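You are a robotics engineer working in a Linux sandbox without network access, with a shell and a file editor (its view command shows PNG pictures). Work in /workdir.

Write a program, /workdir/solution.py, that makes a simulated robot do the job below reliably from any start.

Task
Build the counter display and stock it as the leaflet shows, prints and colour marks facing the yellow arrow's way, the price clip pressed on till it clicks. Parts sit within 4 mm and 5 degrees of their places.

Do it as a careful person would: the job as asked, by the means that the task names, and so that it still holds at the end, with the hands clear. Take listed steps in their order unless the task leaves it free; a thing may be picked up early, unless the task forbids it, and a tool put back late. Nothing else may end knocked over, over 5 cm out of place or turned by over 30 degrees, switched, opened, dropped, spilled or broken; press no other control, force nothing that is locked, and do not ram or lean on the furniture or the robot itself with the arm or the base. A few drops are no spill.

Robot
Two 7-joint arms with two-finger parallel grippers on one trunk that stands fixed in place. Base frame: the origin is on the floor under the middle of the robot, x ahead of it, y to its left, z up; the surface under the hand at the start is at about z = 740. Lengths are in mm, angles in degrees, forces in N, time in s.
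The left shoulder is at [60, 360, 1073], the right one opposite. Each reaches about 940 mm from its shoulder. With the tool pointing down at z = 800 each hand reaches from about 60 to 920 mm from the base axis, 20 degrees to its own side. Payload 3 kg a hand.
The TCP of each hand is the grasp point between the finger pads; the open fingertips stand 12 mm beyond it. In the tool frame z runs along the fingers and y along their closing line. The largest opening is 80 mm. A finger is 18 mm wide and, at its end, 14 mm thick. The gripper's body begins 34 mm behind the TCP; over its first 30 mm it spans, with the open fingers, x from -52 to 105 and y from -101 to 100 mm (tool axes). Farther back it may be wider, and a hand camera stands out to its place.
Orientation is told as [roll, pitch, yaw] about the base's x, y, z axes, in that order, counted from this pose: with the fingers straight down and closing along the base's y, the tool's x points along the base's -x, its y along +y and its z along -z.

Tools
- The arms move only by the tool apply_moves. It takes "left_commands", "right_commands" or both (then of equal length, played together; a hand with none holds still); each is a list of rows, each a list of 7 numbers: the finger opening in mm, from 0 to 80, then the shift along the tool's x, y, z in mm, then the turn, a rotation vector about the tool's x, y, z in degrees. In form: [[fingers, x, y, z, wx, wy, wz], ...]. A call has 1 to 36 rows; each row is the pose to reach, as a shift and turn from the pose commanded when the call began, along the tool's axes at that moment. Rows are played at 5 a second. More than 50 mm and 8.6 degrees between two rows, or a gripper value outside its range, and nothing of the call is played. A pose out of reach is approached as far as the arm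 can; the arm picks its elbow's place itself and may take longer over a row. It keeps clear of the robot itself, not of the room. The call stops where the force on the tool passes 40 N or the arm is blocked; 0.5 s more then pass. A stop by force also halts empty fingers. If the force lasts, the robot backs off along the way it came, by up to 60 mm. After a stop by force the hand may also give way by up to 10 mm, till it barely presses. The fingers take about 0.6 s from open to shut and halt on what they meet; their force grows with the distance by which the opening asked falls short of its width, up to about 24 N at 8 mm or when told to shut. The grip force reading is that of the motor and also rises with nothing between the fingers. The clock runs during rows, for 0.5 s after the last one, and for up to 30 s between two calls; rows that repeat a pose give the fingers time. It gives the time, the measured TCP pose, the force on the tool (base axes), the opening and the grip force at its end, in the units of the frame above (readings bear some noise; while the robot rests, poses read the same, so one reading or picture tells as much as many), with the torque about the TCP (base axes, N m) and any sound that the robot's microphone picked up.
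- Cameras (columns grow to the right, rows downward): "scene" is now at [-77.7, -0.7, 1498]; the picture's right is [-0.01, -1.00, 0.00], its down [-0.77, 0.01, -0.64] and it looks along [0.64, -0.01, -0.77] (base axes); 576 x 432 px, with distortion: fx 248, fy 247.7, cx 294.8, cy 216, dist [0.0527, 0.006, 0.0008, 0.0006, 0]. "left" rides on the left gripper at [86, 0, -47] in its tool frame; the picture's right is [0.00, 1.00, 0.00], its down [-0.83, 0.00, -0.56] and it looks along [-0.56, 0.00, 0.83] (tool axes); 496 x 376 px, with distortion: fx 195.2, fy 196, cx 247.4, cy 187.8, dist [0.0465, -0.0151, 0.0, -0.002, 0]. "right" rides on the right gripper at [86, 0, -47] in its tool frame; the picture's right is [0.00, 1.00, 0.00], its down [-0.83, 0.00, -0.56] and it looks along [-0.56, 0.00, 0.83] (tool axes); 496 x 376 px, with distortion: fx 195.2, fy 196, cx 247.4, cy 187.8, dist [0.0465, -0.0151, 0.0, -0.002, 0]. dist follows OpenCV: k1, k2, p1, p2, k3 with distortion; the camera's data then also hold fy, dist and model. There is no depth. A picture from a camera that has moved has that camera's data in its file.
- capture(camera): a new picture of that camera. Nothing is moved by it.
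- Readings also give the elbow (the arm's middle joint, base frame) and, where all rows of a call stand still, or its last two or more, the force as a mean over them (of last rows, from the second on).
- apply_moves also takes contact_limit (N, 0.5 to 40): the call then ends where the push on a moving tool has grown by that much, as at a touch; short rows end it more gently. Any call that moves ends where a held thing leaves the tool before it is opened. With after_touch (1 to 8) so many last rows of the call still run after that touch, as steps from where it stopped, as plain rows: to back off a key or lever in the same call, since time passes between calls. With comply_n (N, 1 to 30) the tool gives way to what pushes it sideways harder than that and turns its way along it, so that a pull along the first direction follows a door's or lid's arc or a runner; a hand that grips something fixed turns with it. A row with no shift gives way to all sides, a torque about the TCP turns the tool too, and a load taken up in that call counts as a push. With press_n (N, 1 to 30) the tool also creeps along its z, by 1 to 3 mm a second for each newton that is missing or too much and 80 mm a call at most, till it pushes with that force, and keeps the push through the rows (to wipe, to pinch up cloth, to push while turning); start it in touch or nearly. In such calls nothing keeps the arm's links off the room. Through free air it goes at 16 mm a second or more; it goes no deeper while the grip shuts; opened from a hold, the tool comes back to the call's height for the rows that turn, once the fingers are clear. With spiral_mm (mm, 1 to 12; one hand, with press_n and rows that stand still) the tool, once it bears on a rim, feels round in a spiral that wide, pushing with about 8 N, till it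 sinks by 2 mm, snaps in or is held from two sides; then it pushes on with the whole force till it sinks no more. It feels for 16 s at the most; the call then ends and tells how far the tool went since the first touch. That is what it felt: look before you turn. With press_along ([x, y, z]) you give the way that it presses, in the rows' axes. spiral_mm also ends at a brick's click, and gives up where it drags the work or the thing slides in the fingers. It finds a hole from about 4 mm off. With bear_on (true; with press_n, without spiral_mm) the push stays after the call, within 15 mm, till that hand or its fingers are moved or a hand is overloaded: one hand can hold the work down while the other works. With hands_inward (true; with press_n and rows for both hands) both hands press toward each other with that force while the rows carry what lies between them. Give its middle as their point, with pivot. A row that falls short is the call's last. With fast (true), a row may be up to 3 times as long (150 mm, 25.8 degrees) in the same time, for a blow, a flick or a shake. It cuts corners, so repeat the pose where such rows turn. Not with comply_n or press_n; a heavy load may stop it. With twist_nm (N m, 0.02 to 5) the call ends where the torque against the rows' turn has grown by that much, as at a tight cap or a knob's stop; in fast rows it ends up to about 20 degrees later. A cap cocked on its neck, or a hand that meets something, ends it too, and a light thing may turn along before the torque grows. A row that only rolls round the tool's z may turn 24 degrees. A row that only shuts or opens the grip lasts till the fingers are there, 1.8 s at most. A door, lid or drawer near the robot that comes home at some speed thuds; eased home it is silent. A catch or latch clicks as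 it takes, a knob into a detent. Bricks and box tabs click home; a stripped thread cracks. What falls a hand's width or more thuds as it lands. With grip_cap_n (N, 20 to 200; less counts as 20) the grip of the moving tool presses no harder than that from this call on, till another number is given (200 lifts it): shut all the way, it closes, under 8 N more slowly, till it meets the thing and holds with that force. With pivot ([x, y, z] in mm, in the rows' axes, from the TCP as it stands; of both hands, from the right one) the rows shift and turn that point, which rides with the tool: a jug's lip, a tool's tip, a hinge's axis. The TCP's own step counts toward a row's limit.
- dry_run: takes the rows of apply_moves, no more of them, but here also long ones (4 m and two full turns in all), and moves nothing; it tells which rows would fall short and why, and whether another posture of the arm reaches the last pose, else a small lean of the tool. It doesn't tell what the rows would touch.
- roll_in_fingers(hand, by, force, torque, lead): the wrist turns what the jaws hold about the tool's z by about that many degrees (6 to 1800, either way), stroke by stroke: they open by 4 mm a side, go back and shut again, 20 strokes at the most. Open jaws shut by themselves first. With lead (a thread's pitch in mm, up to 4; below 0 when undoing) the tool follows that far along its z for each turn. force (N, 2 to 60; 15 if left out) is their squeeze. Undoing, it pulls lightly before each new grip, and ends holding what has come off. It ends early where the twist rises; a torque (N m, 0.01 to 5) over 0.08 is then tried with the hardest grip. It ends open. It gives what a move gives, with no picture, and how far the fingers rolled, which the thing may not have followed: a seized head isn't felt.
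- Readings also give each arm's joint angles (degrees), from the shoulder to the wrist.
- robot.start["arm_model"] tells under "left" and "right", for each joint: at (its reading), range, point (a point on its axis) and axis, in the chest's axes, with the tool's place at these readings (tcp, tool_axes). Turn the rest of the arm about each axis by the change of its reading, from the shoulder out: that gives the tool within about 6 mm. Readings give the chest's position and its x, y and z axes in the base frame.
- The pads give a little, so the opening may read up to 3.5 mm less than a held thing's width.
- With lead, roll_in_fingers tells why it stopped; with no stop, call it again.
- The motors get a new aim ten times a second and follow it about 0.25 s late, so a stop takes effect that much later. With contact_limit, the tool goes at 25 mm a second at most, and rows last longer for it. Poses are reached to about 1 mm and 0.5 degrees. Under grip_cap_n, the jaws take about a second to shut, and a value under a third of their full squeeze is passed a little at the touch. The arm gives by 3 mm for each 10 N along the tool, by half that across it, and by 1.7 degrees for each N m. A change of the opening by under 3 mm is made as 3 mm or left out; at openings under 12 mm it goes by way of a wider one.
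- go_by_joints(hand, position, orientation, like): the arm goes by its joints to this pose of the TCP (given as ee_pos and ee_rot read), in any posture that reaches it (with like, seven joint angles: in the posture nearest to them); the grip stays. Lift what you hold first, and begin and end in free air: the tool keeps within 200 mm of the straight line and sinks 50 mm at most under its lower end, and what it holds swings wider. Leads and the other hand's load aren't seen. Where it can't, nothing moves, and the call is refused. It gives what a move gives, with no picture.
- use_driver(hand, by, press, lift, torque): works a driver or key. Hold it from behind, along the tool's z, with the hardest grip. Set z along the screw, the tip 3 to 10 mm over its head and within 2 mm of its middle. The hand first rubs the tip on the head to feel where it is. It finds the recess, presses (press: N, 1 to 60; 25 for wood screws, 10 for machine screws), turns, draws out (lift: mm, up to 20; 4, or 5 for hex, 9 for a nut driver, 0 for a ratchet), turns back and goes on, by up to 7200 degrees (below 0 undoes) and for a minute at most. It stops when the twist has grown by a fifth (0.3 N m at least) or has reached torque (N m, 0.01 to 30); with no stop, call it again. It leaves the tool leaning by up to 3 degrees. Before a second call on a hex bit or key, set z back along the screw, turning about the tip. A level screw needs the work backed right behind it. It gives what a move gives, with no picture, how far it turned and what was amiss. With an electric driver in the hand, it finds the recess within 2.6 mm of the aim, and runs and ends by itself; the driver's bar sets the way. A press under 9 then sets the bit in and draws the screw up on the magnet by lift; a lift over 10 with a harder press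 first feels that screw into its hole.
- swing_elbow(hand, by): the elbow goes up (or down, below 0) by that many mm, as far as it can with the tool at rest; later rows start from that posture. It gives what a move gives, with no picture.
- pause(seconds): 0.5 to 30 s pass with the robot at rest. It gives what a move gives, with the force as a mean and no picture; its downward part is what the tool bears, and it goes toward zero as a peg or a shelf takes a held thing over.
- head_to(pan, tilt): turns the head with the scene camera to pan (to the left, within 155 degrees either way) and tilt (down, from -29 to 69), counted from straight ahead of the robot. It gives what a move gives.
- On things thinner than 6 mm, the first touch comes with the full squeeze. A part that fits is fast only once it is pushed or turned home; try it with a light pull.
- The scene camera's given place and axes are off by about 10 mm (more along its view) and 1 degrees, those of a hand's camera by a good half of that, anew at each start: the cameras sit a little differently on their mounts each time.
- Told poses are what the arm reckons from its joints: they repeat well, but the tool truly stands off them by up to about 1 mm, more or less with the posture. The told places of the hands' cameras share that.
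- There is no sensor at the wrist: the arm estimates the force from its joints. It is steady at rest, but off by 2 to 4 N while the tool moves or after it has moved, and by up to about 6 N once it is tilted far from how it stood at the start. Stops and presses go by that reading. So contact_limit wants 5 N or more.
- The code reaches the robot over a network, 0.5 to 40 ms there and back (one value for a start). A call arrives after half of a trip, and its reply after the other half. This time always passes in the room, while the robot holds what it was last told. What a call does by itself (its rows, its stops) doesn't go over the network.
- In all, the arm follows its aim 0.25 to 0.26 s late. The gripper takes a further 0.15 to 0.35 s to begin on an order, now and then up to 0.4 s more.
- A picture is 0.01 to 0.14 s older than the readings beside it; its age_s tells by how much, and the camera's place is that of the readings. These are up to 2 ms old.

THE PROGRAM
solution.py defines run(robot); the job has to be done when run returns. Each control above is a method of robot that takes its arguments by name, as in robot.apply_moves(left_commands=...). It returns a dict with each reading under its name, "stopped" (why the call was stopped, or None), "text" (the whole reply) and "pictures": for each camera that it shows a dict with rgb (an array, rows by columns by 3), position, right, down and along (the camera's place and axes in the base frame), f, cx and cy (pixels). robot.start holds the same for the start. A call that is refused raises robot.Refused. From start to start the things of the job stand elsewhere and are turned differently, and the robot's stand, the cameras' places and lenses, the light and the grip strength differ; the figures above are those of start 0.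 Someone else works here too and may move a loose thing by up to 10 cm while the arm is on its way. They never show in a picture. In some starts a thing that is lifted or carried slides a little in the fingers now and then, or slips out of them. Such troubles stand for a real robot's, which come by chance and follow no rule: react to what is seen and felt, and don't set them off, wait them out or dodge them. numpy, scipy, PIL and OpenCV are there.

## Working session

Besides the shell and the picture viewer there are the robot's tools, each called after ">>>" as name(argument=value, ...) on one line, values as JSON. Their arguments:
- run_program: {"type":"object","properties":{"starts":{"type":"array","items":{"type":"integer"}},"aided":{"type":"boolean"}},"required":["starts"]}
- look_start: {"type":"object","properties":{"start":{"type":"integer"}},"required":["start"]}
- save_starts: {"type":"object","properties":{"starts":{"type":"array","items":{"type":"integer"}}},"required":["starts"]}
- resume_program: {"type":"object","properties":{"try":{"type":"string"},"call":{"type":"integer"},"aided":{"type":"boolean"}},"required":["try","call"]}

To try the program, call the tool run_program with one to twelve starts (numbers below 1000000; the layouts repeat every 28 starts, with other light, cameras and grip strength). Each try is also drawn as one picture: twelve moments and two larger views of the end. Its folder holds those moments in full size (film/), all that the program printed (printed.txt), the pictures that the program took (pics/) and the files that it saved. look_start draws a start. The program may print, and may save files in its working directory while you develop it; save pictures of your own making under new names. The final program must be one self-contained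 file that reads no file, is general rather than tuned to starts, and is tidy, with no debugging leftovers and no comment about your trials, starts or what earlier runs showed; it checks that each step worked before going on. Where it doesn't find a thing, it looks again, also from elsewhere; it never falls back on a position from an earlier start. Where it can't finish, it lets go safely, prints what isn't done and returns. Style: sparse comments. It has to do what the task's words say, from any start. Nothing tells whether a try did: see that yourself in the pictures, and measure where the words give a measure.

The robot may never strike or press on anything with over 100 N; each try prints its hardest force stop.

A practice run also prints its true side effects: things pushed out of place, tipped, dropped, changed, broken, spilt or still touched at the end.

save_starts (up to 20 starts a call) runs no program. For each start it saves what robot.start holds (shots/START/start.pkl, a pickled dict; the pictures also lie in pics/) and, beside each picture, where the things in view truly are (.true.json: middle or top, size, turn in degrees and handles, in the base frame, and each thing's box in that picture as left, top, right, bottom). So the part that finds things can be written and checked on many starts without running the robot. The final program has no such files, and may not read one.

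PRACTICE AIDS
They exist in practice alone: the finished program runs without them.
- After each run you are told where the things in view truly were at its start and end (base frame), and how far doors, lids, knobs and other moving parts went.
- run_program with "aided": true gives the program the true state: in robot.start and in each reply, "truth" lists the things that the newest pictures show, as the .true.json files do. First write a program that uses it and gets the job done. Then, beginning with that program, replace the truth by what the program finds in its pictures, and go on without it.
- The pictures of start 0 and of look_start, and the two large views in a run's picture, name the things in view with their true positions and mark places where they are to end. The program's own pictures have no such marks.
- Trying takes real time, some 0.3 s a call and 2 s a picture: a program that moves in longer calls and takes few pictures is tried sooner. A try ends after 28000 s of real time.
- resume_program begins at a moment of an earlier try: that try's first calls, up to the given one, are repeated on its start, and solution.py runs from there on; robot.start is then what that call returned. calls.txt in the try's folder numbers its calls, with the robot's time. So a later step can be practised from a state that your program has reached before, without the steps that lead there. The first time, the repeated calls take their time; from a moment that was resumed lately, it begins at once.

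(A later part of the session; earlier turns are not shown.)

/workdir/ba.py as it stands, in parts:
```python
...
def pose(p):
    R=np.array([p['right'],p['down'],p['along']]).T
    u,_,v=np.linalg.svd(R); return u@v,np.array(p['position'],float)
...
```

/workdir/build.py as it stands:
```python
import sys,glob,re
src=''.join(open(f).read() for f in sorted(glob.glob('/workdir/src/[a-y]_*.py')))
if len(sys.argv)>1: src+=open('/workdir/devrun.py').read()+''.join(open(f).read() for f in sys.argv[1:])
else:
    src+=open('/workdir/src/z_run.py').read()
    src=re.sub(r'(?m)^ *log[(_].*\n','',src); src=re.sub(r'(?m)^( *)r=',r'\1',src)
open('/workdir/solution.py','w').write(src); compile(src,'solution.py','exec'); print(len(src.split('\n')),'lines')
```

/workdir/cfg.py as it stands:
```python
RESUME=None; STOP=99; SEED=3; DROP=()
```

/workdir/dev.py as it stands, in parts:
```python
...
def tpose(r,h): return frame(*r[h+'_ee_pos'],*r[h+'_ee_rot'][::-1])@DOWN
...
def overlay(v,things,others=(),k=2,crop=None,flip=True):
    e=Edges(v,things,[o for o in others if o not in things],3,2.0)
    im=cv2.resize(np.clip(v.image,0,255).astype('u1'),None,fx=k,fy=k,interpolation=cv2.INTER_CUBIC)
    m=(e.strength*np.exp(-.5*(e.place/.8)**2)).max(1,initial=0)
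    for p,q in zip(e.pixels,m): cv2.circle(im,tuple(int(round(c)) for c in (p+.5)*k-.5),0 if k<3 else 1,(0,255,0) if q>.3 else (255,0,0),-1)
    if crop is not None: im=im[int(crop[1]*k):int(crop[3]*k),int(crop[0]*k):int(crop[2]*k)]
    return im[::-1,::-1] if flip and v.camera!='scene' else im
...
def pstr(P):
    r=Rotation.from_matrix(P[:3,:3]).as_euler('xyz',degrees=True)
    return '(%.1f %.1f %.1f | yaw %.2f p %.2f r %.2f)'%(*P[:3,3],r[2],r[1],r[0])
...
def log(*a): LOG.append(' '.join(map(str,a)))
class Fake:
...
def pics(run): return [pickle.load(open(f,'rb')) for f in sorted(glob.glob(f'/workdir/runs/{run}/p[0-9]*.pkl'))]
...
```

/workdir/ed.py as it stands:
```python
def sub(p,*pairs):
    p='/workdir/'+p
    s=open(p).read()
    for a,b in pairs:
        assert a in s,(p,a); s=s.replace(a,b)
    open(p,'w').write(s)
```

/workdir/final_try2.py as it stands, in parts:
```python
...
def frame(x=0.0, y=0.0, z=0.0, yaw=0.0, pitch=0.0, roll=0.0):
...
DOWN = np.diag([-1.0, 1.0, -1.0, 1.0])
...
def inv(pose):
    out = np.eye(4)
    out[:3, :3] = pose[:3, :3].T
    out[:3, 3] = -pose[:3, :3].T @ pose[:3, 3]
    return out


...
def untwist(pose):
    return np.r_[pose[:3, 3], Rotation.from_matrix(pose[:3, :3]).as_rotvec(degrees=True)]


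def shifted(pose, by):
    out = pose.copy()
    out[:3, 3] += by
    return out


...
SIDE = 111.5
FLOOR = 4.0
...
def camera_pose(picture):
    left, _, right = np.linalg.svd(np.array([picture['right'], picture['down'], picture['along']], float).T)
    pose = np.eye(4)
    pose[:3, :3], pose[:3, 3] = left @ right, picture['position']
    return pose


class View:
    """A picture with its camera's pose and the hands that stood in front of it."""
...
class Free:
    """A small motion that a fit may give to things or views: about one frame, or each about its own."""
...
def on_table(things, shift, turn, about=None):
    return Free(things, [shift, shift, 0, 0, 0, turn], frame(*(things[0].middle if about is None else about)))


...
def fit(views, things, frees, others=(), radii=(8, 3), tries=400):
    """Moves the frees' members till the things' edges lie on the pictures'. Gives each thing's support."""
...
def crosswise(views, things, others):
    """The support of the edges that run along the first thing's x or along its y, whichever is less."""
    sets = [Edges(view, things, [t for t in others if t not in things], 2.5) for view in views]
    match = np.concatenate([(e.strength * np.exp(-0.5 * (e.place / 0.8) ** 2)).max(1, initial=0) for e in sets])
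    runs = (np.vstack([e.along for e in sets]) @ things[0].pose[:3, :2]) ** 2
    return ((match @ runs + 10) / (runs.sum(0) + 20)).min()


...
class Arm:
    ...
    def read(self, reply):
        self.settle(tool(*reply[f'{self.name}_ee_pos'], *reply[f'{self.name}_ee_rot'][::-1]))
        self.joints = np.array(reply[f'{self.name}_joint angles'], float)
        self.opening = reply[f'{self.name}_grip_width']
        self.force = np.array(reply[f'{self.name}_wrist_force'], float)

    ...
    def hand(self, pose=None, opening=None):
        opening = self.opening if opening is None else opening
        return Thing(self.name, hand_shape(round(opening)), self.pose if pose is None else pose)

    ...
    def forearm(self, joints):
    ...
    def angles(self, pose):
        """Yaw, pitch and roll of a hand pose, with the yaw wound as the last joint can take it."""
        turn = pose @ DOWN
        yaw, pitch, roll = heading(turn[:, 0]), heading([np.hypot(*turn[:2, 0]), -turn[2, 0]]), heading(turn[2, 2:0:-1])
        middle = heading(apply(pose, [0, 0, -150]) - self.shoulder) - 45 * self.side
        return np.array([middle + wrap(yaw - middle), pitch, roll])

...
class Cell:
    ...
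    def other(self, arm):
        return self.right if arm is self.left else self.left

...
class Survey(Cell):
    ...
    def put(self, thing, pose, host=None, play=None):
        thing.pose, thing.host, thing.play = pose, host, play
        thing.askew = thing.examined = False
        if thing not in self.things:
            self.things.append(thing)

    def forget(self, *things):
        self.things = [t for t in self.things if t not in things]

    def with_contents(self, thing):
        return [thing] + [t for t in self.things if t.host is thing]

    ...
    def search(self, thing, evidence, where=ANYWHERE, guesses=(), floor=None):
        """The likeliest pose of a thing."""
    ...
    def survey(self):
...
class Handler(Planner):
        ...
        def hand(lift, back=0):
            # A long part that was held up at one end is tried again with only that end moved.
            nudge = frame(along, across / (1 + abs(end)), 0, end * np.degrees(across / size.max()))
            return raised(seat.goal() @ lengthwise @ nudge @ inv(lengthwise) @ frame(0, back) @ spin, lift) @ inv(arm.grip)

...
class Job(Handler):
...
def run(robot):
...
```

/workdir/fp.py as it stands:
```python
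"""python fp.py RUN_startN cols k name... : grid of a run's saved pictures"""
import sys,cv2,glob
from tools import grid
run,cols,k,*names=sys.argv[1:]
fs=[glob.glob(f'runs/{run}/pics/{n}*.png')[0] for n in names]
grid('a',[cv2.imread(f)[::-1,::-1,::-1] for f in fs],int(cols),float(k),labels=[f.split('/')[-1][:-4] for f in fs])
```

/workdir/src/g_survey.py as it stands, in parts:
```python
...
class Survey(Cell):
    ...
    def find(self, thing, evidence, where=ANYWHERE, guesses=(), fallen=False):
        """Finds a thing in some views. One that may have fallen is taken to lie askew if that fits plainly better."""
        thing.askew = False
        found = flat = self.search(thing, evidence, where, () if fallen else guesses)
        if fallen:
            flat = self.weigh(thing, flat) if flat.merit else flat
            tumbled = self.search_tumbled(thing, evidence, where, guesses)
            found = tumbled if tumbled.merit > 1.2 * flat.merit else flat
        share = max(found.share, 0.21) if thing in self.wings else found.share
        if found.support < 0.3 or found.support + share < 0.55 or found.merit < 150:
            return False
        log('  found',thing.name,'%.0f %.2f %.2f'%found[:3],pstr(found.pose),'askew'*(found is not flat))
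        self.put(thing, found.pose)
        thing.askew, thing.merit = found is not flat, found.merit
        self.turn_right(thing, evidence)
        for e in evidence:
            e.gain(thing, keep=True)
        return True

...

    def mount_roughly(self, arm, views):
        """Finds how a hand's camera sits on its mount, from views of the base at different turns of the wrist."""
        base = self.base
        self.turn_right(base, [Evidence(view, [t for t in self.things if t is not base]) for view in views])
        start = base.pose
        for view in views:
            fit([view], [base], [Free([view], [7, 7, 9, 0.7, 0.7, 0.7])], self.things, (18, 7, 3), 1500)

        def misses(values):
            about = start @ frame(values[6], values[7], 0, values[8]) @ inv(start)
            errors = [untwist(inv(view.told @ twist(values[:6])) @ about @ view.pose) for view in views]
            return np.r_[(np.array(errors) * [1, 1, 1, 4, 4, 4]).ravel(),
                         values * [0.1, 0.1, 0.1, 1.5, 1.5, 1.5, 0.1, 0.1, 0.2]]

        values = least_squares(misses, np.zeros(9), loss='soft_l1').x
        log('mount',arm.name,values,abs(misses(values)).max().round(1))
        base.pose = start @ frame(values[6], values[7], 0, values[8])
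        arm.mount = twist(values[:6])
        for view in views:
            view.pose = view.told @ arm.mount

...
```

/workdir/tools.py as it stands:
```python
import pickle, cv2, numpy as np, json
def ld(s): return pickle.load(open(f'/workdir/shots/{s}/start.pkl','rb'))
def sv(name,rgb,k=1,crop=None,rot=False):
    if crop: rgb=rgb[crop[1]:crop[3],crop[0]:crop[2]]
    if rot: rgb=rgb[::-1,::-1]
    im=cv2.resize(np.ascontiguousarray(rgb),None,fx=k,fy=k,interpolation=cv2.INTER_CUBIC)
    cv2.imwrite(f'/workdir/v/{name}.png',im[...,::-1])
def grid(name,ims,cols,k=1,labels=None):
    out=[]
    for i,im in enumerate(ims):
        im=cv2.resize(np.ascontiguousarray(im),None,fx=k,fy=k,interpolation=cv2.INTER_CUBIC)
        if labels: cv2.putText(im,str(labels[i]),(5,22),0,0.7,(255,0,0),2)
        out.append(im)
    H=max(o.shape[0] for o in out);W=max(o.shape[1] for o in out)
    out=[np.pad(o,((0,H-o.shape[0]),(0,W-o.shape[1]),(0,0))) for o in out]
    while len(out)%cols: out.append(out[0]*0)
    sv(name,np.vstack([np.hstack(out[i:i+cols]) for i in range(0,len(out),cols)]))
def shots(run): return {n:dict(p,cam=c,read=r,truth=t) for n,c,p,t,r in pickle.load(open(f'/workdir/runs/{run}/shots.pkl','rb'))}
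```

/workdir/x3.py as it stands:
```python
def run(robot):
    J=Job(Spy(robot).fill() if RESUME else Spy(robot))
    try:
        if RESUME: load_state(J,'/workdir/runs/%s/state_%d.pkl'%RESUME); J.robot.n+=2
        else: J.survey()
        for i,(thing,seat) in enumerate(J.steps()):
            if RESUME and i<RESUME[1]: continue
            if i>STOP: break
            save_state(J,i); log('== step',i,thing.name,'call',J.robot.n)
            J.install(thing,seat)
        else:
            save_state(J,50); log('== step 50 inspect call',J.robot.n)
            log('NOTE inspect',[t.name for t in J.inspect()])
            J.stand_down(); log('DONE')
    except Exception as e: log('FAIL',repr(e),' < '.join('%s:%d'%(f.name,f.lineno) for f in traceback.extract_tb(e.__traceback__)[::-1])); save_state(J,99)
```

```bash
cd /workdir; python - <<'E'
import glob,re,collections
import numpy as np
for name in ('brace','header','near wing'):
  c=collections.Counter(); big=[]
  for f in sorted(glob.glob('runs/0[2-4]*/log.txt')):
    L=open(f).read().split('\n'); g=None
    on=False
    for l in L:
        if l.startswith('== step'): on=(' '+name+' call') in l; g=None
        if not on: continue
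        m=re.match(r'  plan %s (\w+) ([\d.]+) \((.*?) \| (.*?)\)'%name,l)
        if m: g=(abs(round(float(m[3].split()[0]))),round(float(m[3].split()[2])),round(float(m[4].split()[1]))); first=True
        m=re.match(r'  sight %s \[(.*?)\]'%name,l)
        if m and g and first:
            first=False; c[g]+=1; v=np.array(m[1].split(),float)
            if abs(v[4])>3 or abs(v[2])>4: big.append((f[5:17],g,v[[0,2,4]].tolist()))
  print(name,sum(c.values()),sorted(c.items(),key=lambda x:-x[1])[:14]); print(big)
E
grep -h "cross" runs/040*/log.txt | awk '{print int($2*20)/20}' | sort -n | uniq -c | tr '\n' ';'; python fp.py 042_start125 4 0.7 069 075 079 083 086 095 189 193
```

```text
brace 69 [((55, 48, 0), 41), ((75, 54, 0), 11), ((75, 48, 15), 9), ((60, 54, 0), 7), ((55, 54, 0), 1)]
[('034_start27/', (55, 48, 0), [-0.3, 6.2, 4.2]), ('036_start9/l', (75, 54, 0), [1.0, -5.3, 0.4])]
header 57 [((0, 92, 0), 20), ((20, 92, 15), 18), ((20, 92, 30), 14), ((0, 92, 15), 3), ((0, 92, 30), 1), ((20, 98, 30), 1)]
[]
near wing 73 [((0, 187, 0), 37), ((0, 195, 0), 18), ((0, 187, 15), 16), ((0, 195, 15), 2)]
[('034_start27/', (0, 195, 0), [-1.6, 1.9, 3.8]), ('040_start103', (0, 187, 0), [-5.2, 12.8, -0.0])]
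      1 0.05;      3 0.1;      1 0.15;     12 0.2;     17 0.25;     26 0.3;     40 0.35;     76 0.4;     89 0.45;     90 0.5;    100 0.55;     49 0.6;     32 0.65;      7 0.7;
```

View /workdir/v/a.png

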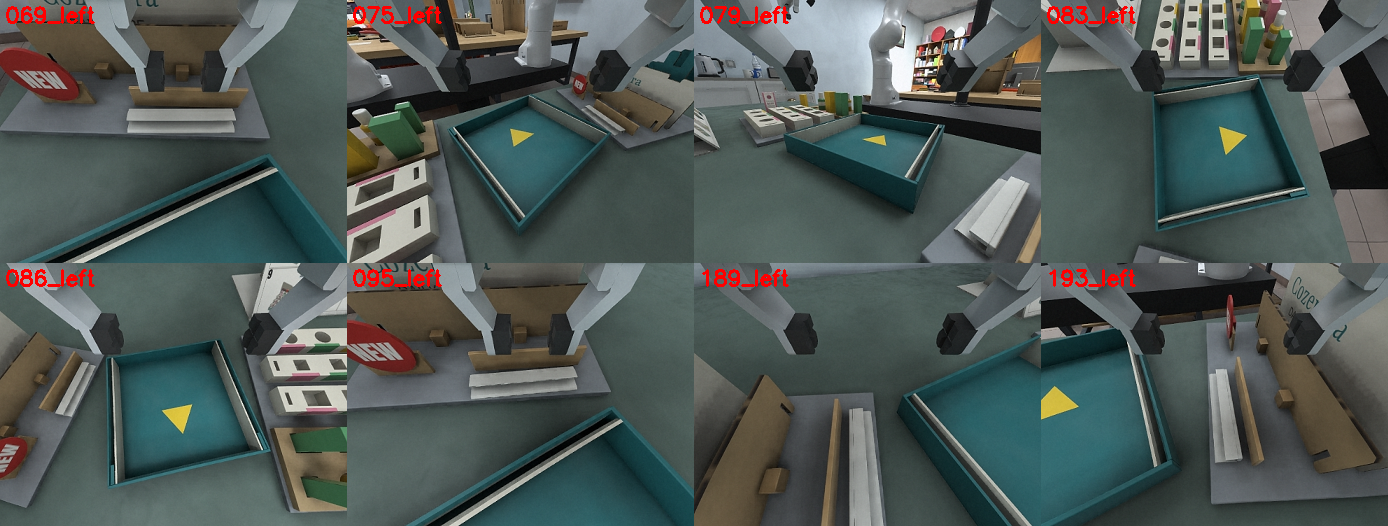

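```bash
cd /workdir; python fp.py 042_start125 5 0.55 163 171 179 198 203 209 220 230 240 246 253 261 289 315 323;  awk '{printf "%s", substr($4,1,1)}' runs/042_start125/calls.txt; echo; sed -n 215,330p src/h_plan.py | grep -n "def drags" -A26; ls -d runs/0[2-4]*_start{13,41,69,97} 2>/dev/null; grep -h "plan clip" runs/0[2-4]*_start{13,41,69,97}/log.txt
```

```text
aadacdacdacadacdadacdacdaacdacadadacdacdacdaacdacdacdadadacadaacdacdacdacdadadacadaacdacdacdacdadadacadaacdacdacdacdadadacadaacdacdagdadacaaaadacdadadacaaaaaadacdaacdaacdadacadaacdacdacdaacdaagdadacaaaaaadacdadacaaaadacdadadacaaaadacdadacaaaadacdadadacaaaaaadacdadadacaaaaaadacdadadacaaada
86:    def drags(self, thing, goal):
87-        """Plans that draw a lying thing over the top it lies on, to where it can be taken up."""
88-        obstacles = self.obstacles(thing)
89-        level = self.bench.at(at_height(self.bench.pose, self.floor(thing.middle[None, :2])[0]))
90-        pairs = self.pairs(thing, pressing_grasps(thing))
91-        takes = self.pairs(thing, self.first_grasps(thing, thing.pose, [level]))
92-        starts = self.options(thing, thing.pose, pairs)
93-        starts = {n: starts[n][0] + pairs[n][1].cost for n in starts}
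94-        pairs = {n: pairs[n] for n in sorted(starts, key=starts.get)[:16]}
95-
96-        def gap(shift):
97-            return gap_between(blocks_of([thing.at(shifted(thing.pose, shift + 4 * UP))]), obstacles)
98-
99-        plans = []
100-        for far, side, turn in itertools.product(range(30, 200, 10), (0, 180), (0, 6, -6, 14, -14, 30, -30, 60, -60, 90)):
101-            way = frame(yaw=thing.bearing + side + turn)
102-            end = shifted(thing.pose, far * way[:3, 0])
103-            under = thing.middle + apply(way, [(0, 0, 0), (far + 20, 0, 0), (far, 15, 0), (far, -15, 0)])
104-            if (len(plans) > 20 or np.ptp(self.floor(under[:, :2])) or not within(self.table, under).all()
105-                    or min(gap(d * way[:3, 0]) for d in range(far, 0, -8)) < min(2, gap(0) - 0.5)):
106-                continue
107-            picks = self.options(thing, shifted(thing.pose, (0.9 * far - 5) * way[:3, 0]), takes)
108-            if not picks:
109-                continue
110-            cost = min(picks[n][0] + takes[n][1].cost for n in picks) + far / 100 + abs(turn) / 60
111-            found = [Plan(starts[n] + last + 2 * cost, *pairs[n], thing.pose, end)
112-                     for n, (last, _) in self.options(thing, end, pairs).items() if self.clearance(
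runs/029_start13
runs/038_start97
  plan clip left 4.1 (-0.0 18.0 -15.2 | -90.0 -85.0 -0.0) of 21
  plan clip left 2.6 (-0.0 18.0 -15.2 | -90.0 -85.0 -0.0) of 21
  plan clip left 3.3 (-46.0 12.7 -7.2 | 15.0 0.0 -90.0) of 9
  plan clip left 4.1 (0.0 18.0 -15.2 | -90.0 -85.0 0.0) of 21
  plan clip left 2.6 (-0.0 18.0 -15.2 | -90.0 -85.0 -0.0) of 21
  plan clip left 3.3 (-46.0 12.7 -7.2 | 15.0 0.0 -90.0) of 9grep: runs/0[2-4]*_start41/log.txt: No such file or directory
grep: runs/0[2-4]*_start69/log.txt: No such file or directory
```

View /workdir/v/a.png

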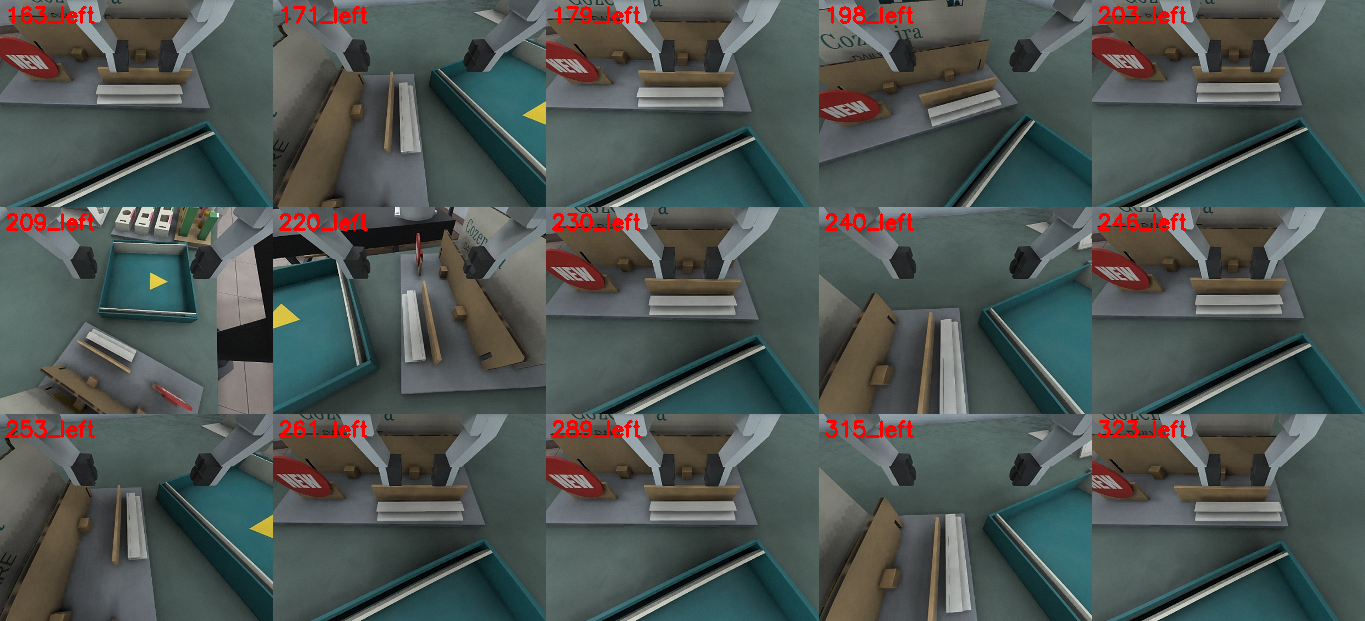

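```bash
cd /workdir; echo "RESUME=None; STOP=0; SEED=3; DROP=()" > cfg.py; python build.py cfg.py devstate.py x3.py
```

```text
2681 lines
```

>>> run_program(starts=[125])

```text
start 125: the program ran to its end; ended at 901 s after 428 calls; force stops 0; side effects: none; picture: runs/044_start125/film.png
truly, at the start (base frame, mm): display base middle [531.0, 8.0, 758.0], turned -78.0 degrees; stepped wing middle [551.0, 391.0, 849.0], turned -102.0 degrees; stepped wing middle [543.0, 357.0, 849.0], turned -102.0 degrees; back brace middle [528.0, 288.0, 777.0], turned -12.0 degrees; header card middle [536.0, 322.0, 799.0], turned -12.0 degrees; round topper middle [439.0, 251.0, 785.0], turned -12.0 degrees; lip balm tier middle [598.0, -291.0, 762.0], turned -89.0 degrees; lip balm carton middle [404.0, -295.0, 785.0], turned -89.0 degrees; lip balm carton middle [402.0, -183.0, 785.0], turned -89.0 degrees; lip balm carton middle [477.0, -469.0, 776.0], turned 39.0 degrees; serum tier middle [664.0, -290.0, 762.0], turned -89.0 degrees; serum bottle middle [405.0, -351.0, 788.0], turned -89.0 degrees; serum bottle middle [463.0, -327.0, 788.0], turned -89.0 degrees; serum bottle middle [403.0, -239.0, 788.0], turned -89.0 degrees; cream tier middle [532.0, -293.0, 762.0], turned -89.0 degrees; cream carton middle [601.0, -487.0, 782.0], turned 174.0 degrees
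truly, at the end (base frame, mm): display base middle [531.0, 8.0, 758.0], turned -78.0 degrees; stepped wing middle [551.0, 391.0, 849.0], turned -102.0 degrees; stepped wing middle [543.0, 357.0, 849.0], turned -102.0 degrees; back brace middle [528.0, 288.0, 777.0], turned -12.0 degrees; header card middle [536.0, 322.0, 799.0], turned -12.0 degrees; round topper middle [439.0, 251.0, 785.0], turned -12.0 degrees; lip balm tier middle [598.0, -291.0, 762.0], turned -89.0 degrees; lip balm carton middle [490.0, -560.0, 776.0], turned -89.0 degrees; lip balm carton middle [402.0, -183.0, 785.0], turned -89.0 degrees; lip balm carton middle [477.0, -469.0, 776.0], turned 39.0 degrees; serum tier middle [664.0, -290.0, 762.0], turned -89.0 degrees; serum bottle middle [729.0, -40.0, 779.0], turned 121.0 degrees; serum bottle middle [463.0, -327.0, 788.0], turned -89.0 degrees; serum bottle middle [403.0, -239.0, 788.0], turned -89.0 degrees; cream tier middle [532.0, -293.0, 762.0], turned -89.0 degrees; cream carton middle [601.0, -487.0, 782.0], turned 174.0 degrees
Looking again, as the clip is not where it was.
Looking again, as the clip is not where it was.
Looking again, as the clip was not between the fingers.
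Looking again, as the clip is not where it was.
Looking again, as the clip is not where it was.
Looking again, as the clip was not between the fingers.
Looking again, as the clip was not between the fingers.
Looking again, as the clip is not where it was.
Looking again, as the clip is not where it was.
Looking again, as the clip is not where it was.
Looking again, as the clip is not where it was.
Trying again, as there is no way to take the clip.
```

```bash
cd /workdir; cp final_try2.py solution.py; grep -v "^#" runs/044_start125/log.txt | grep -v "search\|turns" | cut -c1-230 | head -48; echo; grep -h "^mount" runs/040*/log.txt | cut -c1-100 | head -16
```

```text
leaflet 0.64 0.80 (766.5 -398.5 745.0 | -85.4 0.0 -30.7)
mount left [  1.4  -5.7   2.3  -0.5   0.1   0.3 -12.4  -2.8  -0.3] 17.1
mount right [ 3.2 -1.8  3.  -0.2  0.6 -0.6  6.4 18.6  0.6] 1.9
  found cream tier 11424 0.54 0.74 (532.7 -293.1 749.0 | -88.7 0.0 0.0) 
  found lip balm tier 10626 0.58 0.75 (598.7 -291.7 749.0 | -88.7 0.0 0.0) 
  found serum tier 9677 0.56 0.74 (664.5 -290.2 749.0 | -88.8 0.0 0.0) 
mount left [ 0.7 -2.9  2.3 -0.5  0.4  0.3] [-0.7  2.8  0.1  0.   0.2  0. ]
mount right [ 6.1 -1.5  2.6 -0.1  0.1 -0.4] [ 2.9  0.3 -0.3  0.2 -0.5  0.2]
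tray 0.61 base 0.35 rack 0.24 brace 0.29 header 0.27 near wing 0.21 far wing 0.23 topper 0.34 cream tier 0.56 lip balm tier 0.55 serum tier 0.59 (532.0 7.7 740.0 | -78.4 0.0 0.0)
  kinds [9064, 6253, 6611]
  kinds [4384, 7042, 5632]
  kinds [5222, 6563, 7482]
  found clip 1636 0.36 0.70 (551.2 208.1 754.4 | 170.0 0.0 90.0) 
  found pink cream 4431 0.72 0.81 (600.2 -487.7 740.0 | 174.1 0.0 0.0) 
  found green cream 2872 0.60 0.68 (460.4 -195.6 749.0 | -88.8 0.0 0.0) 
  found yellow cream 1875 0.53 0.59 (461.5 -261.4 749.0 | -88.7 0.0 0.0) 
  found pink serum 962 0.40 0.57 (405.1 -351.5 749.0 | 79.1 0.0 0.0) 
  found green serum 1524 0.50 0.69 (462.7 -327.5 749.0 | -100.0 0.0 0.0) 
  found yellow serum 374 0.08 0.52 (403.1 -239.5 749.0 | -89.3 0.0 0.0) 
  found pink lip balm 1053 0.53 0.70 (404.3 -295.5 749.0 | -89.6 0.0 0.0) 
  found green lip balm 1549 0.56 0.77 (402.1 -183.8 749.0 | -88.7 0.0 0.0) 
  found yellow lip balm 1519 0.60 0.67 (476.9 -469.5 740.0 | 39.1 0.0 0.0) 
== step 0 clip call 52
  plan clip left 4.7 (0.4 18.0 0.7 | -120.9 84.2 149.0) of 15
  recheck clip 0.42 [-0.3  0.   0.3  0.   0.2 -0. ]
  MOVED the clip is not where it was
  tumbled clip [(631, 0.73), (413, 0.5), (245, 0.32), (203, 0.3)]
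  found clip 572 0.36 0.60 (555.8 220.8 754.4 | 170.0 0.0 90.0) 
  tumbled clip [(1196, 0.47), (958, 0.41), (847, 0.33), (736, 0.3)]
  found clip 1197 0.62 0.47 (460.7 348.8 817.1 | 161.9 16.9 5.0) askew
  tumbled clip [(535, 0.25), (317, 0.24), (211, 0.22), (75, 0.14)]
  tumbled clip [(851, 0.36), (640, 0.36), (436, 0.33), (210, 0.22)]
  found clip 932 0.17 0.64 (317.2 -214.5 745.4 | -90.0 0.0 90.0) 
  tumbled clip [(661, 0.53), (513, 0.3), (425, 0.37), (359, 0.33)]
  found clip 569 0.19 0.38 (341.5 -266.7 745.4 | 90.2 0.0 90.0) 
  plan clip left 8.2 (-0.0 18.0 0.7 | -90.0 85.0 -180.0) of 21
  recheck clip 0.04 [-0.6  0.   0.4  0.   0.1 -0. ]
  MOVED the clip is not where it was
  tumbled clip [(701, 0.73), (408, 0.6), (319, 0.69), (138, 0.36)]
  found clip 701 0.24 0.73 (335.4 -269.0 744.9 | 90.0 -1.2 74.7) askew
  tumbled clip [(566, 0.5), (427, 0.41), (72, 0.23), (33, 0.21)]
  found clip 984 0.25 0.44 (334.2 -309.4 745.4 | 89.9 -0.0 90.0) 
  tumbled clip [(535, 0.42), (412, 0.36), (363, 0.27), (343, 0.27)]
  found clip 921 0.25 0.39 (334.2 -319.9 745.4 | 89.9 0.0 90.0) 
  tumbled clip [(28, 0.13), (13, 0.2), (0, 0.07), (0, 0.07)]
  found clip 981 0.21 0.34 (334.2 -326.1 745.4 | 89.9 0.0 90.0) 
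  plan clip right 8.7 (46.0 13.7 -7.2 | 150.0 0.0 90.0) of 8
  recheck clip 0.56 [3.1 0.  2.9 0.  0.3 0. ]

mount left [ 5.7  1.7  3.2  0.1  0.3 -0.1 -7.  -7.1  0.4] 0.9
mount right [ 4.2  1.  -2.4  0.4 -0.2  0.3  1.1 -0.4 -0.9] 0.7
mount left [6.  1.9 3.1 0.1 0.3 0.5] [ 0.2  0.2 -0.1 -0.  -0.1  0.6]
mount right [ 4.3  1.  -2.9  0.3 -0.2 -0. ] [ 0.1 -0.1 -0.5 -0.   0.  -0.3]
mount left [  3.9  -0.3 -10.8  -0.4   0.1   0.1  -0.4  -7.    0. ] 2.6
mount right [-3.3  2.6 -8.   0.1  0.3  0.3  0.6 -0.6 -0.4] 2.5
mount left [  3.9   0.1 -11.   -0.3   0.1   0.2] [ 0.   0.5 -0.3  0.  -0.   0.2]
mount right [-3.3  2.8 -8.3  0.2  0.3  0.1] [-0.   0.3 -0.3  0.1  0.  -0.2]
mount left [ 1.2  0.6 -7.   0.1  0.3 -0.3 -1.9 -2.9  0.6] 1.1
mount right [ 0.2 -3.4  6.4 -0.1 -0.5 -0.   1.7 -0.5 -1. ] 3.8
mount left [ 1.2  0.1 -7.1 -0.   0.3  0.2] [ 0.  -0.5 -0.1 -0.1 -0.   0.5]
mount right [ 0.2  0.3  7.5  0.  -0.5 -0.6] [-0.   3.7  1.1  0.1  0.1 -0.5]
mount left [ -0.5  -0.1 -12.5  -0.   -0.7   0.9   3.    4.6  -1.8] 1.4
mount right [-0.6  3.5 -2.1  0.3  0.1  0.1 -0.6  1.2  1.5] 1.1
mount left [ -2.3  -1.3 -12.4  -0.2  -0.2  -0.4] [-1.8 -1.1  0.1 -0.2  0.5 -1.3]
mount right [-1.1  2.1 -2.4  0.1  0.2  0.2] [-0.6 -1.4 -0.3 -0.3  0.1  0.1]
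```

```bash
cd /workdir; python - <<'E'
import glob,re
rows=[]
for f in sorted(glob.glob('runs/0[2-4]*/log.txt')):
    t=open(f).read()
    m=re.findall(r'mount (\w+) \[.*?\] ([\d.]+)\n',t); s=re.search(r'\ntray ([\d.]+) base ([\d.]+) rack ([\d.]+)',t)
    if len(m)==2 and s: rows.append((f.split('/')[1],float(m[0][1]),float(m[1][1]),*map(float,s.groups())))
print(len(rows))
for r in sorted(rows,key=lambda r:-max(r[1:3]))[:14]: print(r)
print('low support'); 
for r in sorted(rows,key=lambda r:min(r[3:]))[:6]: print(r)
import numpy as np; print(np.percentile([r[3:] for r in rows],[5,50,95],axis=0))
open('surveys.txt','w').write(' '.join(r[0] for r in rows))
E
cat > replay.py <<'E'
from dev import *
class Stop(Exception): pass
def replayer(run):
    P=pics(run); st=dict(ld(int(run.split('start')[1])%28)); st.update(P[0]['read']); J=Job(Fake(st)); it=iter(P)
    def picture(arm):
        p=next(it); assert p['cam']==arm.name,(p['cam'],arm.name)
        for a in J.arms: a.read(p['read'])
        o=J.other(arm); return View(p,arm.name,arm.mount,[arm.hand(),o.hand(),o.forearm(o.joints)],J.table)
    J.picture=picture; J.move=J.travel=J.aim_at=lambda *a,**k:None
    return J
E
cat > t48.py <<'E'
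from replay import *
import sys
J=replayer(sys.argv[1]); got=[]
def mr(arm,views): got.append(views); raise Stop
J.mount_roughly=mr
try: J.survey()
except Stop: pass
views=got[0]; base=J.base; print(pstr(base.pose)); ims=[]
for v in views:
    r=fit([v],[base],[Free([v],[7,7,9,.7,.7,.7])],J.things,(18,7,3),1500); print(r[base],untwist(inv(v.told)@v.pose)); ims.append(overlay(v,[base],J.things,1))
grid('a',ims,3)
E
python t48.py 044_start125
```

```text
93
('044_start125', 17.1, 1.9, 0.61, 0.35, 0.24)
('037_start57', 12.1, 2.5, 0.73, 0.58, 0.58)
('038_start74', 12.1, 1.4, 0.77, 0.57, 0.58)
('029_start8', 11.3, 1.0, 0.75, 0.56, 0.53)
('040_start107', 4.9, 8.2, 0.76, 0.56, 0.55)
('038_start91', 7.2, 1.4, 0.68, 0.53, 0.56)
('037_start61', 6.1, 1.6, 0.65, 0.54, 0.54)
('034_start5', 6.0, 2.1, 0.73, 0.51, 0.57)
('029_start11', 5.4, 2.8, 0.69, 0.59, 0.57)
('025_start4', 5.3, 0.8, 0.66, 0.51, 0.61)
('030_start11', 5.1, 2.1, 0.73, 0.59, 0.59)
('035_start11', 5.1, 3.1, 0.68, 0.59, 0.57)
('037_start66', 5.1, 2.9, 0.61, 0.52, 0.64)
('040_start112', 4.6, 5.0, 0.63, 0.52, 0.61)
low support
('044_start125', 17.1, 1.9, 0.61, 0.35, 0.24)
('040_start111', 1.3, 1.8, 0.43, 0.61, 0.58)
('026_start2', 1.4, 1.7, 0.45, 0.56, 0.73)
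('040_start108', 3.2, 0.9, 0.45, 0.57, 0.58)
('029_start15', 1.5, 1.4, 0.46, 0.55, 0.59)
('026_start7', 1.3, 1.6, 0.49, 0.61, 0.64)
[[0.49  0.51  0.536]
 [0.72  0.57  0.59 ]
 [0.774 0.63  0.7  ]]
(517.6 -0.6 740.0 | yaw -78.19 p 0.00 r 0.00)
(np.float64(0.64021334537099), 835) [ 5.24 -7.05  1.76 -0.55  0.19 -0.17]
(np.float64(0.5433918160011062), 942) [-9.94  8.79  7.96 -0.34  0.1  -0.1 ]
(np.float64(0.3641020557996956), 828) [13.31 -6.1  -1.04 -0.88  0.7   0.13]
```

View /workdir/v/a.png

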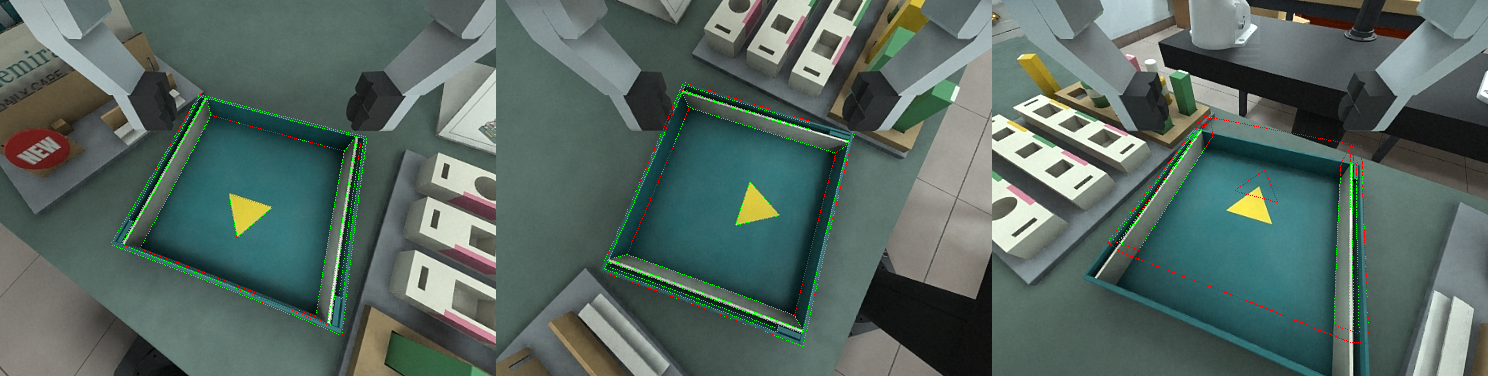

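```bash
cd /workdir; python - <<'E'
from ed import sub
sub('src/g_survey.py',
('''    def mount_roughly(self, arm, views):''','''    def locate(self, view):
        """Fits a view to the base from several guesses, as a base that is off along its walls still fits them."""
        base, start, finds = self.base, view.pose, []
        for shift in ((0, 0), (18, 0), (-18, 0), (0, 18), (0, -18)):
            view.pose = shifted(start, base.pose[:3, :2] @ shift)
            support, _ = fit([view], [base], [Free([view], [7, 7, 9, 0.7, 0.7, 0.7])], self.things, (18, 7, 3), 1500)[base]
            finds.append((support + crosswise([view], [base], self.things), view.pose))
        view.pose = max(finds, key=lambda find: find[0])[1]

    def mount_roughly(self, arm, views):'''),
('''            fit([view], [base], [Free([view], [7, 7, 9, 0.7, 0.7, 0.7])], self.things, (18, 7, 3), 1500)

        def misses''','''            self.locate(view)

        def misses'''))
E
cat > t49.py <<'E'
from replay import *
import sys
for run in sys.argv[1:]:
    J=replayer(run); LOG.clear(); t=time.time()
    def tell(*a): raise Stop
    J.tell_apart=tell
    try: J.survey()
    except Stop: pass
    except Exception as e: print(run,'ERR',repr(e)); continue
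    m=[l for l in LOG if l.startswith('mount')]; s=[l for l in LOG if l.startswith('tray')][0].split()
    fine=[abs(np.array(l.split('[')[2].strip('] ').split(),float)[:3]).max() for l in m[2:]]
    print(run,m[0].split()[-1],m[1].split()[-1],'fine %.1f %.1f'%tuple(fine),s[1],s[3],s[5],'%.0fs'%(time.time()-t),flush=True)
E
export OMP_NUM_THREADS=1 OPENBLAS_NUM_THREADS=1; echo 044_start125 037_start57 038_start74 029_start8 040_start107 038_start91 037_start61 034_start5 029_start11 025_start4 037_start66 040_start112 | xargs -n 6 -P 2 python t49.py
```

```text
044_start125 1.5 1.0 fine 1.0 1.3 0.74 0.57 0.64 16s
037_start61 1.8 1.7 fine 1.0 1.5 0.65 0.53 0.54 17s
037_start57 2.4 4.2 fine 0.7 3.5 0.71 0.57 0.56 17s
034_start5 2.1 2.1 fine 0.5 1.6 0.73 0.51 0.57 17s
038_start74 11.1 1.3 fine 1.0 0.5 0.77 0.57 0.58 17s
029_start11 2.0 2.1 fine 0.3 0.5 0.71 0.59 0.59 17s
029_start8 0.9 0.9 fine 0.8 0.1 0.75 0.56 0.53 17s
025_start4 ERR AssertionError(('right', 'left'))
037_start66 1.2 0.7 fine 0.7 0.8 0.71 0.60 0.73 18s
040_start107 2.0 0.9 fine 0.5 1.6 0.76 0.56 0.55 17s
040_start112 1.3 3.1 fine 1.1 1.7 0.71 0.55 0.66 16s
038_start91 4.2 1.7 fine 2.5 1.6 0.67 0.53 0.56 17s
```

```bash
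cd /workdir; sed -i 's/r=fit(\[v\].*1500); print(r\[base\],/J.locate(v); print("%.2f"%crosswise([v],[base],J.things),/; s/^views=got\[0\]; base=J.base;/views=got[0]; base=J.base; J.turn_right(base,[Evidence(v,[t for t in J.things if t is not base]) for v in views]);/' t48.py; python t48.py 038_start74
```

```text
(462.7 -0.6 740.0 | yaw -2.58 p 0.00 r 0.00)
0.48 [-0.36 -0.24  8.46  0.48 -0.29 -0.01]
0.38 [-1.1  -6.87  8.   -0.15 -0.52 -0.13]
0.25 [-7.89  8.36  1.53  2.45  0.15  0.37]
```

View /workdir/v/a.png

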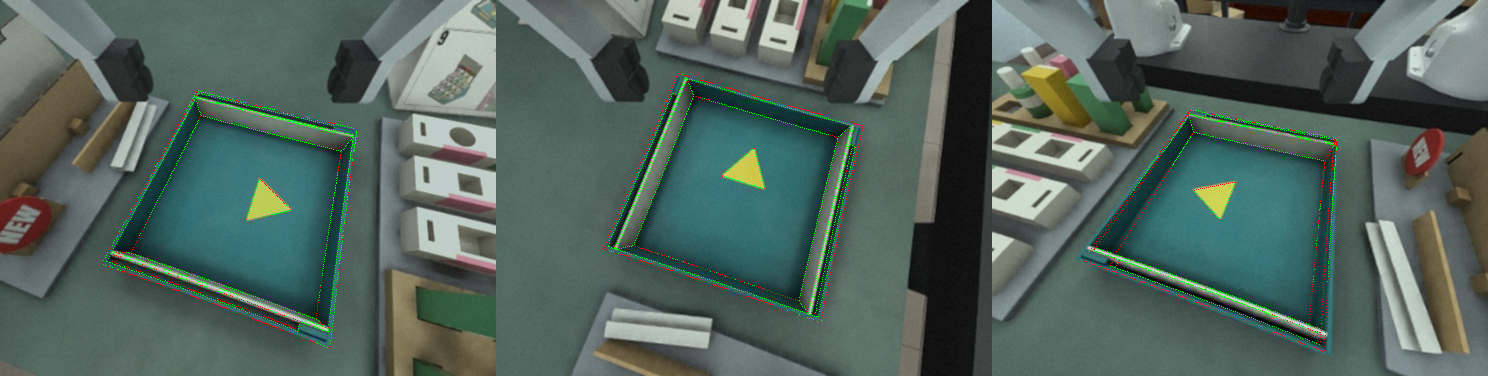

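```bash
cd /workdir; cat >> replay.py <<'E'
def final_pics(run):
    """pictures of a final-build run as dev-like dicts (the other hand is put far away)"""
    s0=ld(0); out={}
    for f in sorted(glob.glob(f'/workdir/runs/{run}/pics/*.json')):
        n,cam=f.split('/')[-1][:-5].split('_')[:2]
        if cam not in('left','right') or n=='000': continue
        p=json.load(open(f)); p['rgb']=cv2.imread(f[:-5]+'.png')[...,::-1].copy(); p['cam']=cam
        T=camera_pose(p)@inv(inv(tpose(s0,cam))@camera_pose(s0['pictures'][cam])); o='left' if cam=='right' else 'right'
        r={k:v for k,v in s0.items() if k not in('pictures',)}; r[cam+'_ee_pos']=T[:3,3]; r[cam+'_ee_rot']=Rotation.from_matrix((T@DOWN)[:3,:3]).as_euler('xyz',degrees=True); r[o+'_ee_pos']=[300,900*(1 if o=='left' else -1),1400]
        p['read']=r; p['tool']=T; out[int(n)]=p
    return out
def final_survey(run):
    global pics
    P=final_pics(run); pics=lambda _:list(P.values()); J=replayer(run); J.survey(); return J,P
def view_of(J,p,opening=80):
    a=getattr(J,p['cam']); return View(p,a.name,a.mount,[a.hand(p['tool'],opening)],J.table)
E
cat > t50.py <<'E'
from replay import *
J,P=final_survey('042_start123'); print(*[l for l in LOG if l.startswith(('mount','tray'))],sep='\n'); b=J.base; p0=b.pose
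for w,s in zip(J.wings,(-1,1)): J.put(w,b.pose@frame(s*SIDE,11.9,FLOOR),b,(.6,.8,.7,.3,1.5,.3))
J.forget(J.brace,J.clip); D=J.with_contents(b); rel=[inv(b.pose)@t.pose for t in D]
for ns in ([179],[187],[200,201],[207,210],[220,221],[227,228],[237,238]):
    V=[view_of(J,P[n],80 if P[n]['cam']=='left' else 4) for n in ns]; res=[]
    for dx,dy in itertools.product((-15,0,15,30),(-15,0,15,30)):
        for t,r in zip(D,rel): t.pose=shifted(p0,[dx,dy,0])@r
        s=fit(V,D,[on_table(D,6,2)],J.things,(10,3))[b][0]; res.append((s+crosswise(V,D,J.things),s,b.pose))
    best=max(res,key=lambda r:r[0]); a=getattr(J,P[ns[-1]]['cam']); print(ns,'%.2f %.2f'%best[:2],pstr(best[2]),'hand',a.name,P[ns[-1]]['tool'][:3,3],a.angles(P[ns[-1]]['tool']), 'L',P[ns[0]]['tool'][:3,3],J.left.angles(P[ns[0]]['tool']))
E
python t50.py
```

```text
mount left [ 5.45  0.69  5.01 -0.08 -0.15 -0.25 -6.3   4.86  0.16] 0.9
mount right [-3.09  3.3  -4.59 -0.07 -0.33  0.31  0.52 -0.67  0.03] 0.7
mount left [ 4.87  0.88  4.79 -0.07 -0.08 -0.34] [-0.57  0.19 -0.22  0.01  0.07 -0.09]
mount right [-2.72  3.4  -5.17 -0.1  -0.4   0.25] [ 0.37  0.1  -0.58 -0.03 -0.07 -0.06]
tray 0.77 base 0.60 rack 0.61 brace 0.62 header 0.54 near wing 0.39 far wing 0.58 topper 0.69 cream tier 0.78 lip balm tier 0.78 serum tier 0.79 (405.6 -47.0 740.0 | yaw -97.15 p 0.00 r 0.00)
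[179] 0.73 0.45 (406.8 -48.1 740.0 | yaw -96.17 p 0.00 r 0.00) hand left [ 469.96 -168.79  980.75] [-5.99 15.41  0.46] L [ 469.96 -168.79  980.75] [-5.99 15.41  0.46]
[187] 1.02 0.62 (406.5 -48.7 740.0 | yaw -96.30 p 0.00 r 0.00) hand right [454.79 200.21 846.33] [180.41   0.11   0.33] L [454.79 200.21 846.33] [-179.59    0.11    0.33]
[200, 201] 0.75 0.39 (423.6 -45.7 740.0 | yaw -99.83 p 0.00 r 0.00) hand right [ 499.87 -114.16  900.37] [83.68  0.49  0.03] L [628.58  11.61 955.13] [-149.83  -35.95   -0.  ]
[207, 210] 0.83 0.44 (423.7 -45.2 740.0 | yaw -99.69 p 0.00 r 0.00) hand left [560.37  42.29 870.89] [-150.03  -35.93    0.16] L [584.48 -46.92 870.51] [-180.02  -36.11    0.06]
[220, 221] 0.88 0.47 (426.9 -40.4 740.0 | yaw -97.15 p 0.00 r 0.00) hand right [ 511.31 -123.34  914.43] [ 80.88 -25.8    0.05] L [618.33 -33.36 941.66] [-164.89  -35.9     0.22]
[227, 228] 0.80 0.43 (427.6 -39.7 740.0 | yaw -97.13 p 0.00 r 0.00) hand right [ 512.29 -117.96  909.6 ] [81.72 16.02 -0.99] L [618.34 -33.3  941.85] [-164.87  -35.9     0.23]
[237, 238] 0.91 0.47 (433.6 -33.0 740.0 | yaw -97.71 p 0.00 r 0.00) hand right [ 515.49 -110.87  918.05] [78.89 30.15 -2.35] L [622.03 -25.63 939.48] [-165.72  -36.8     1.46]
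```

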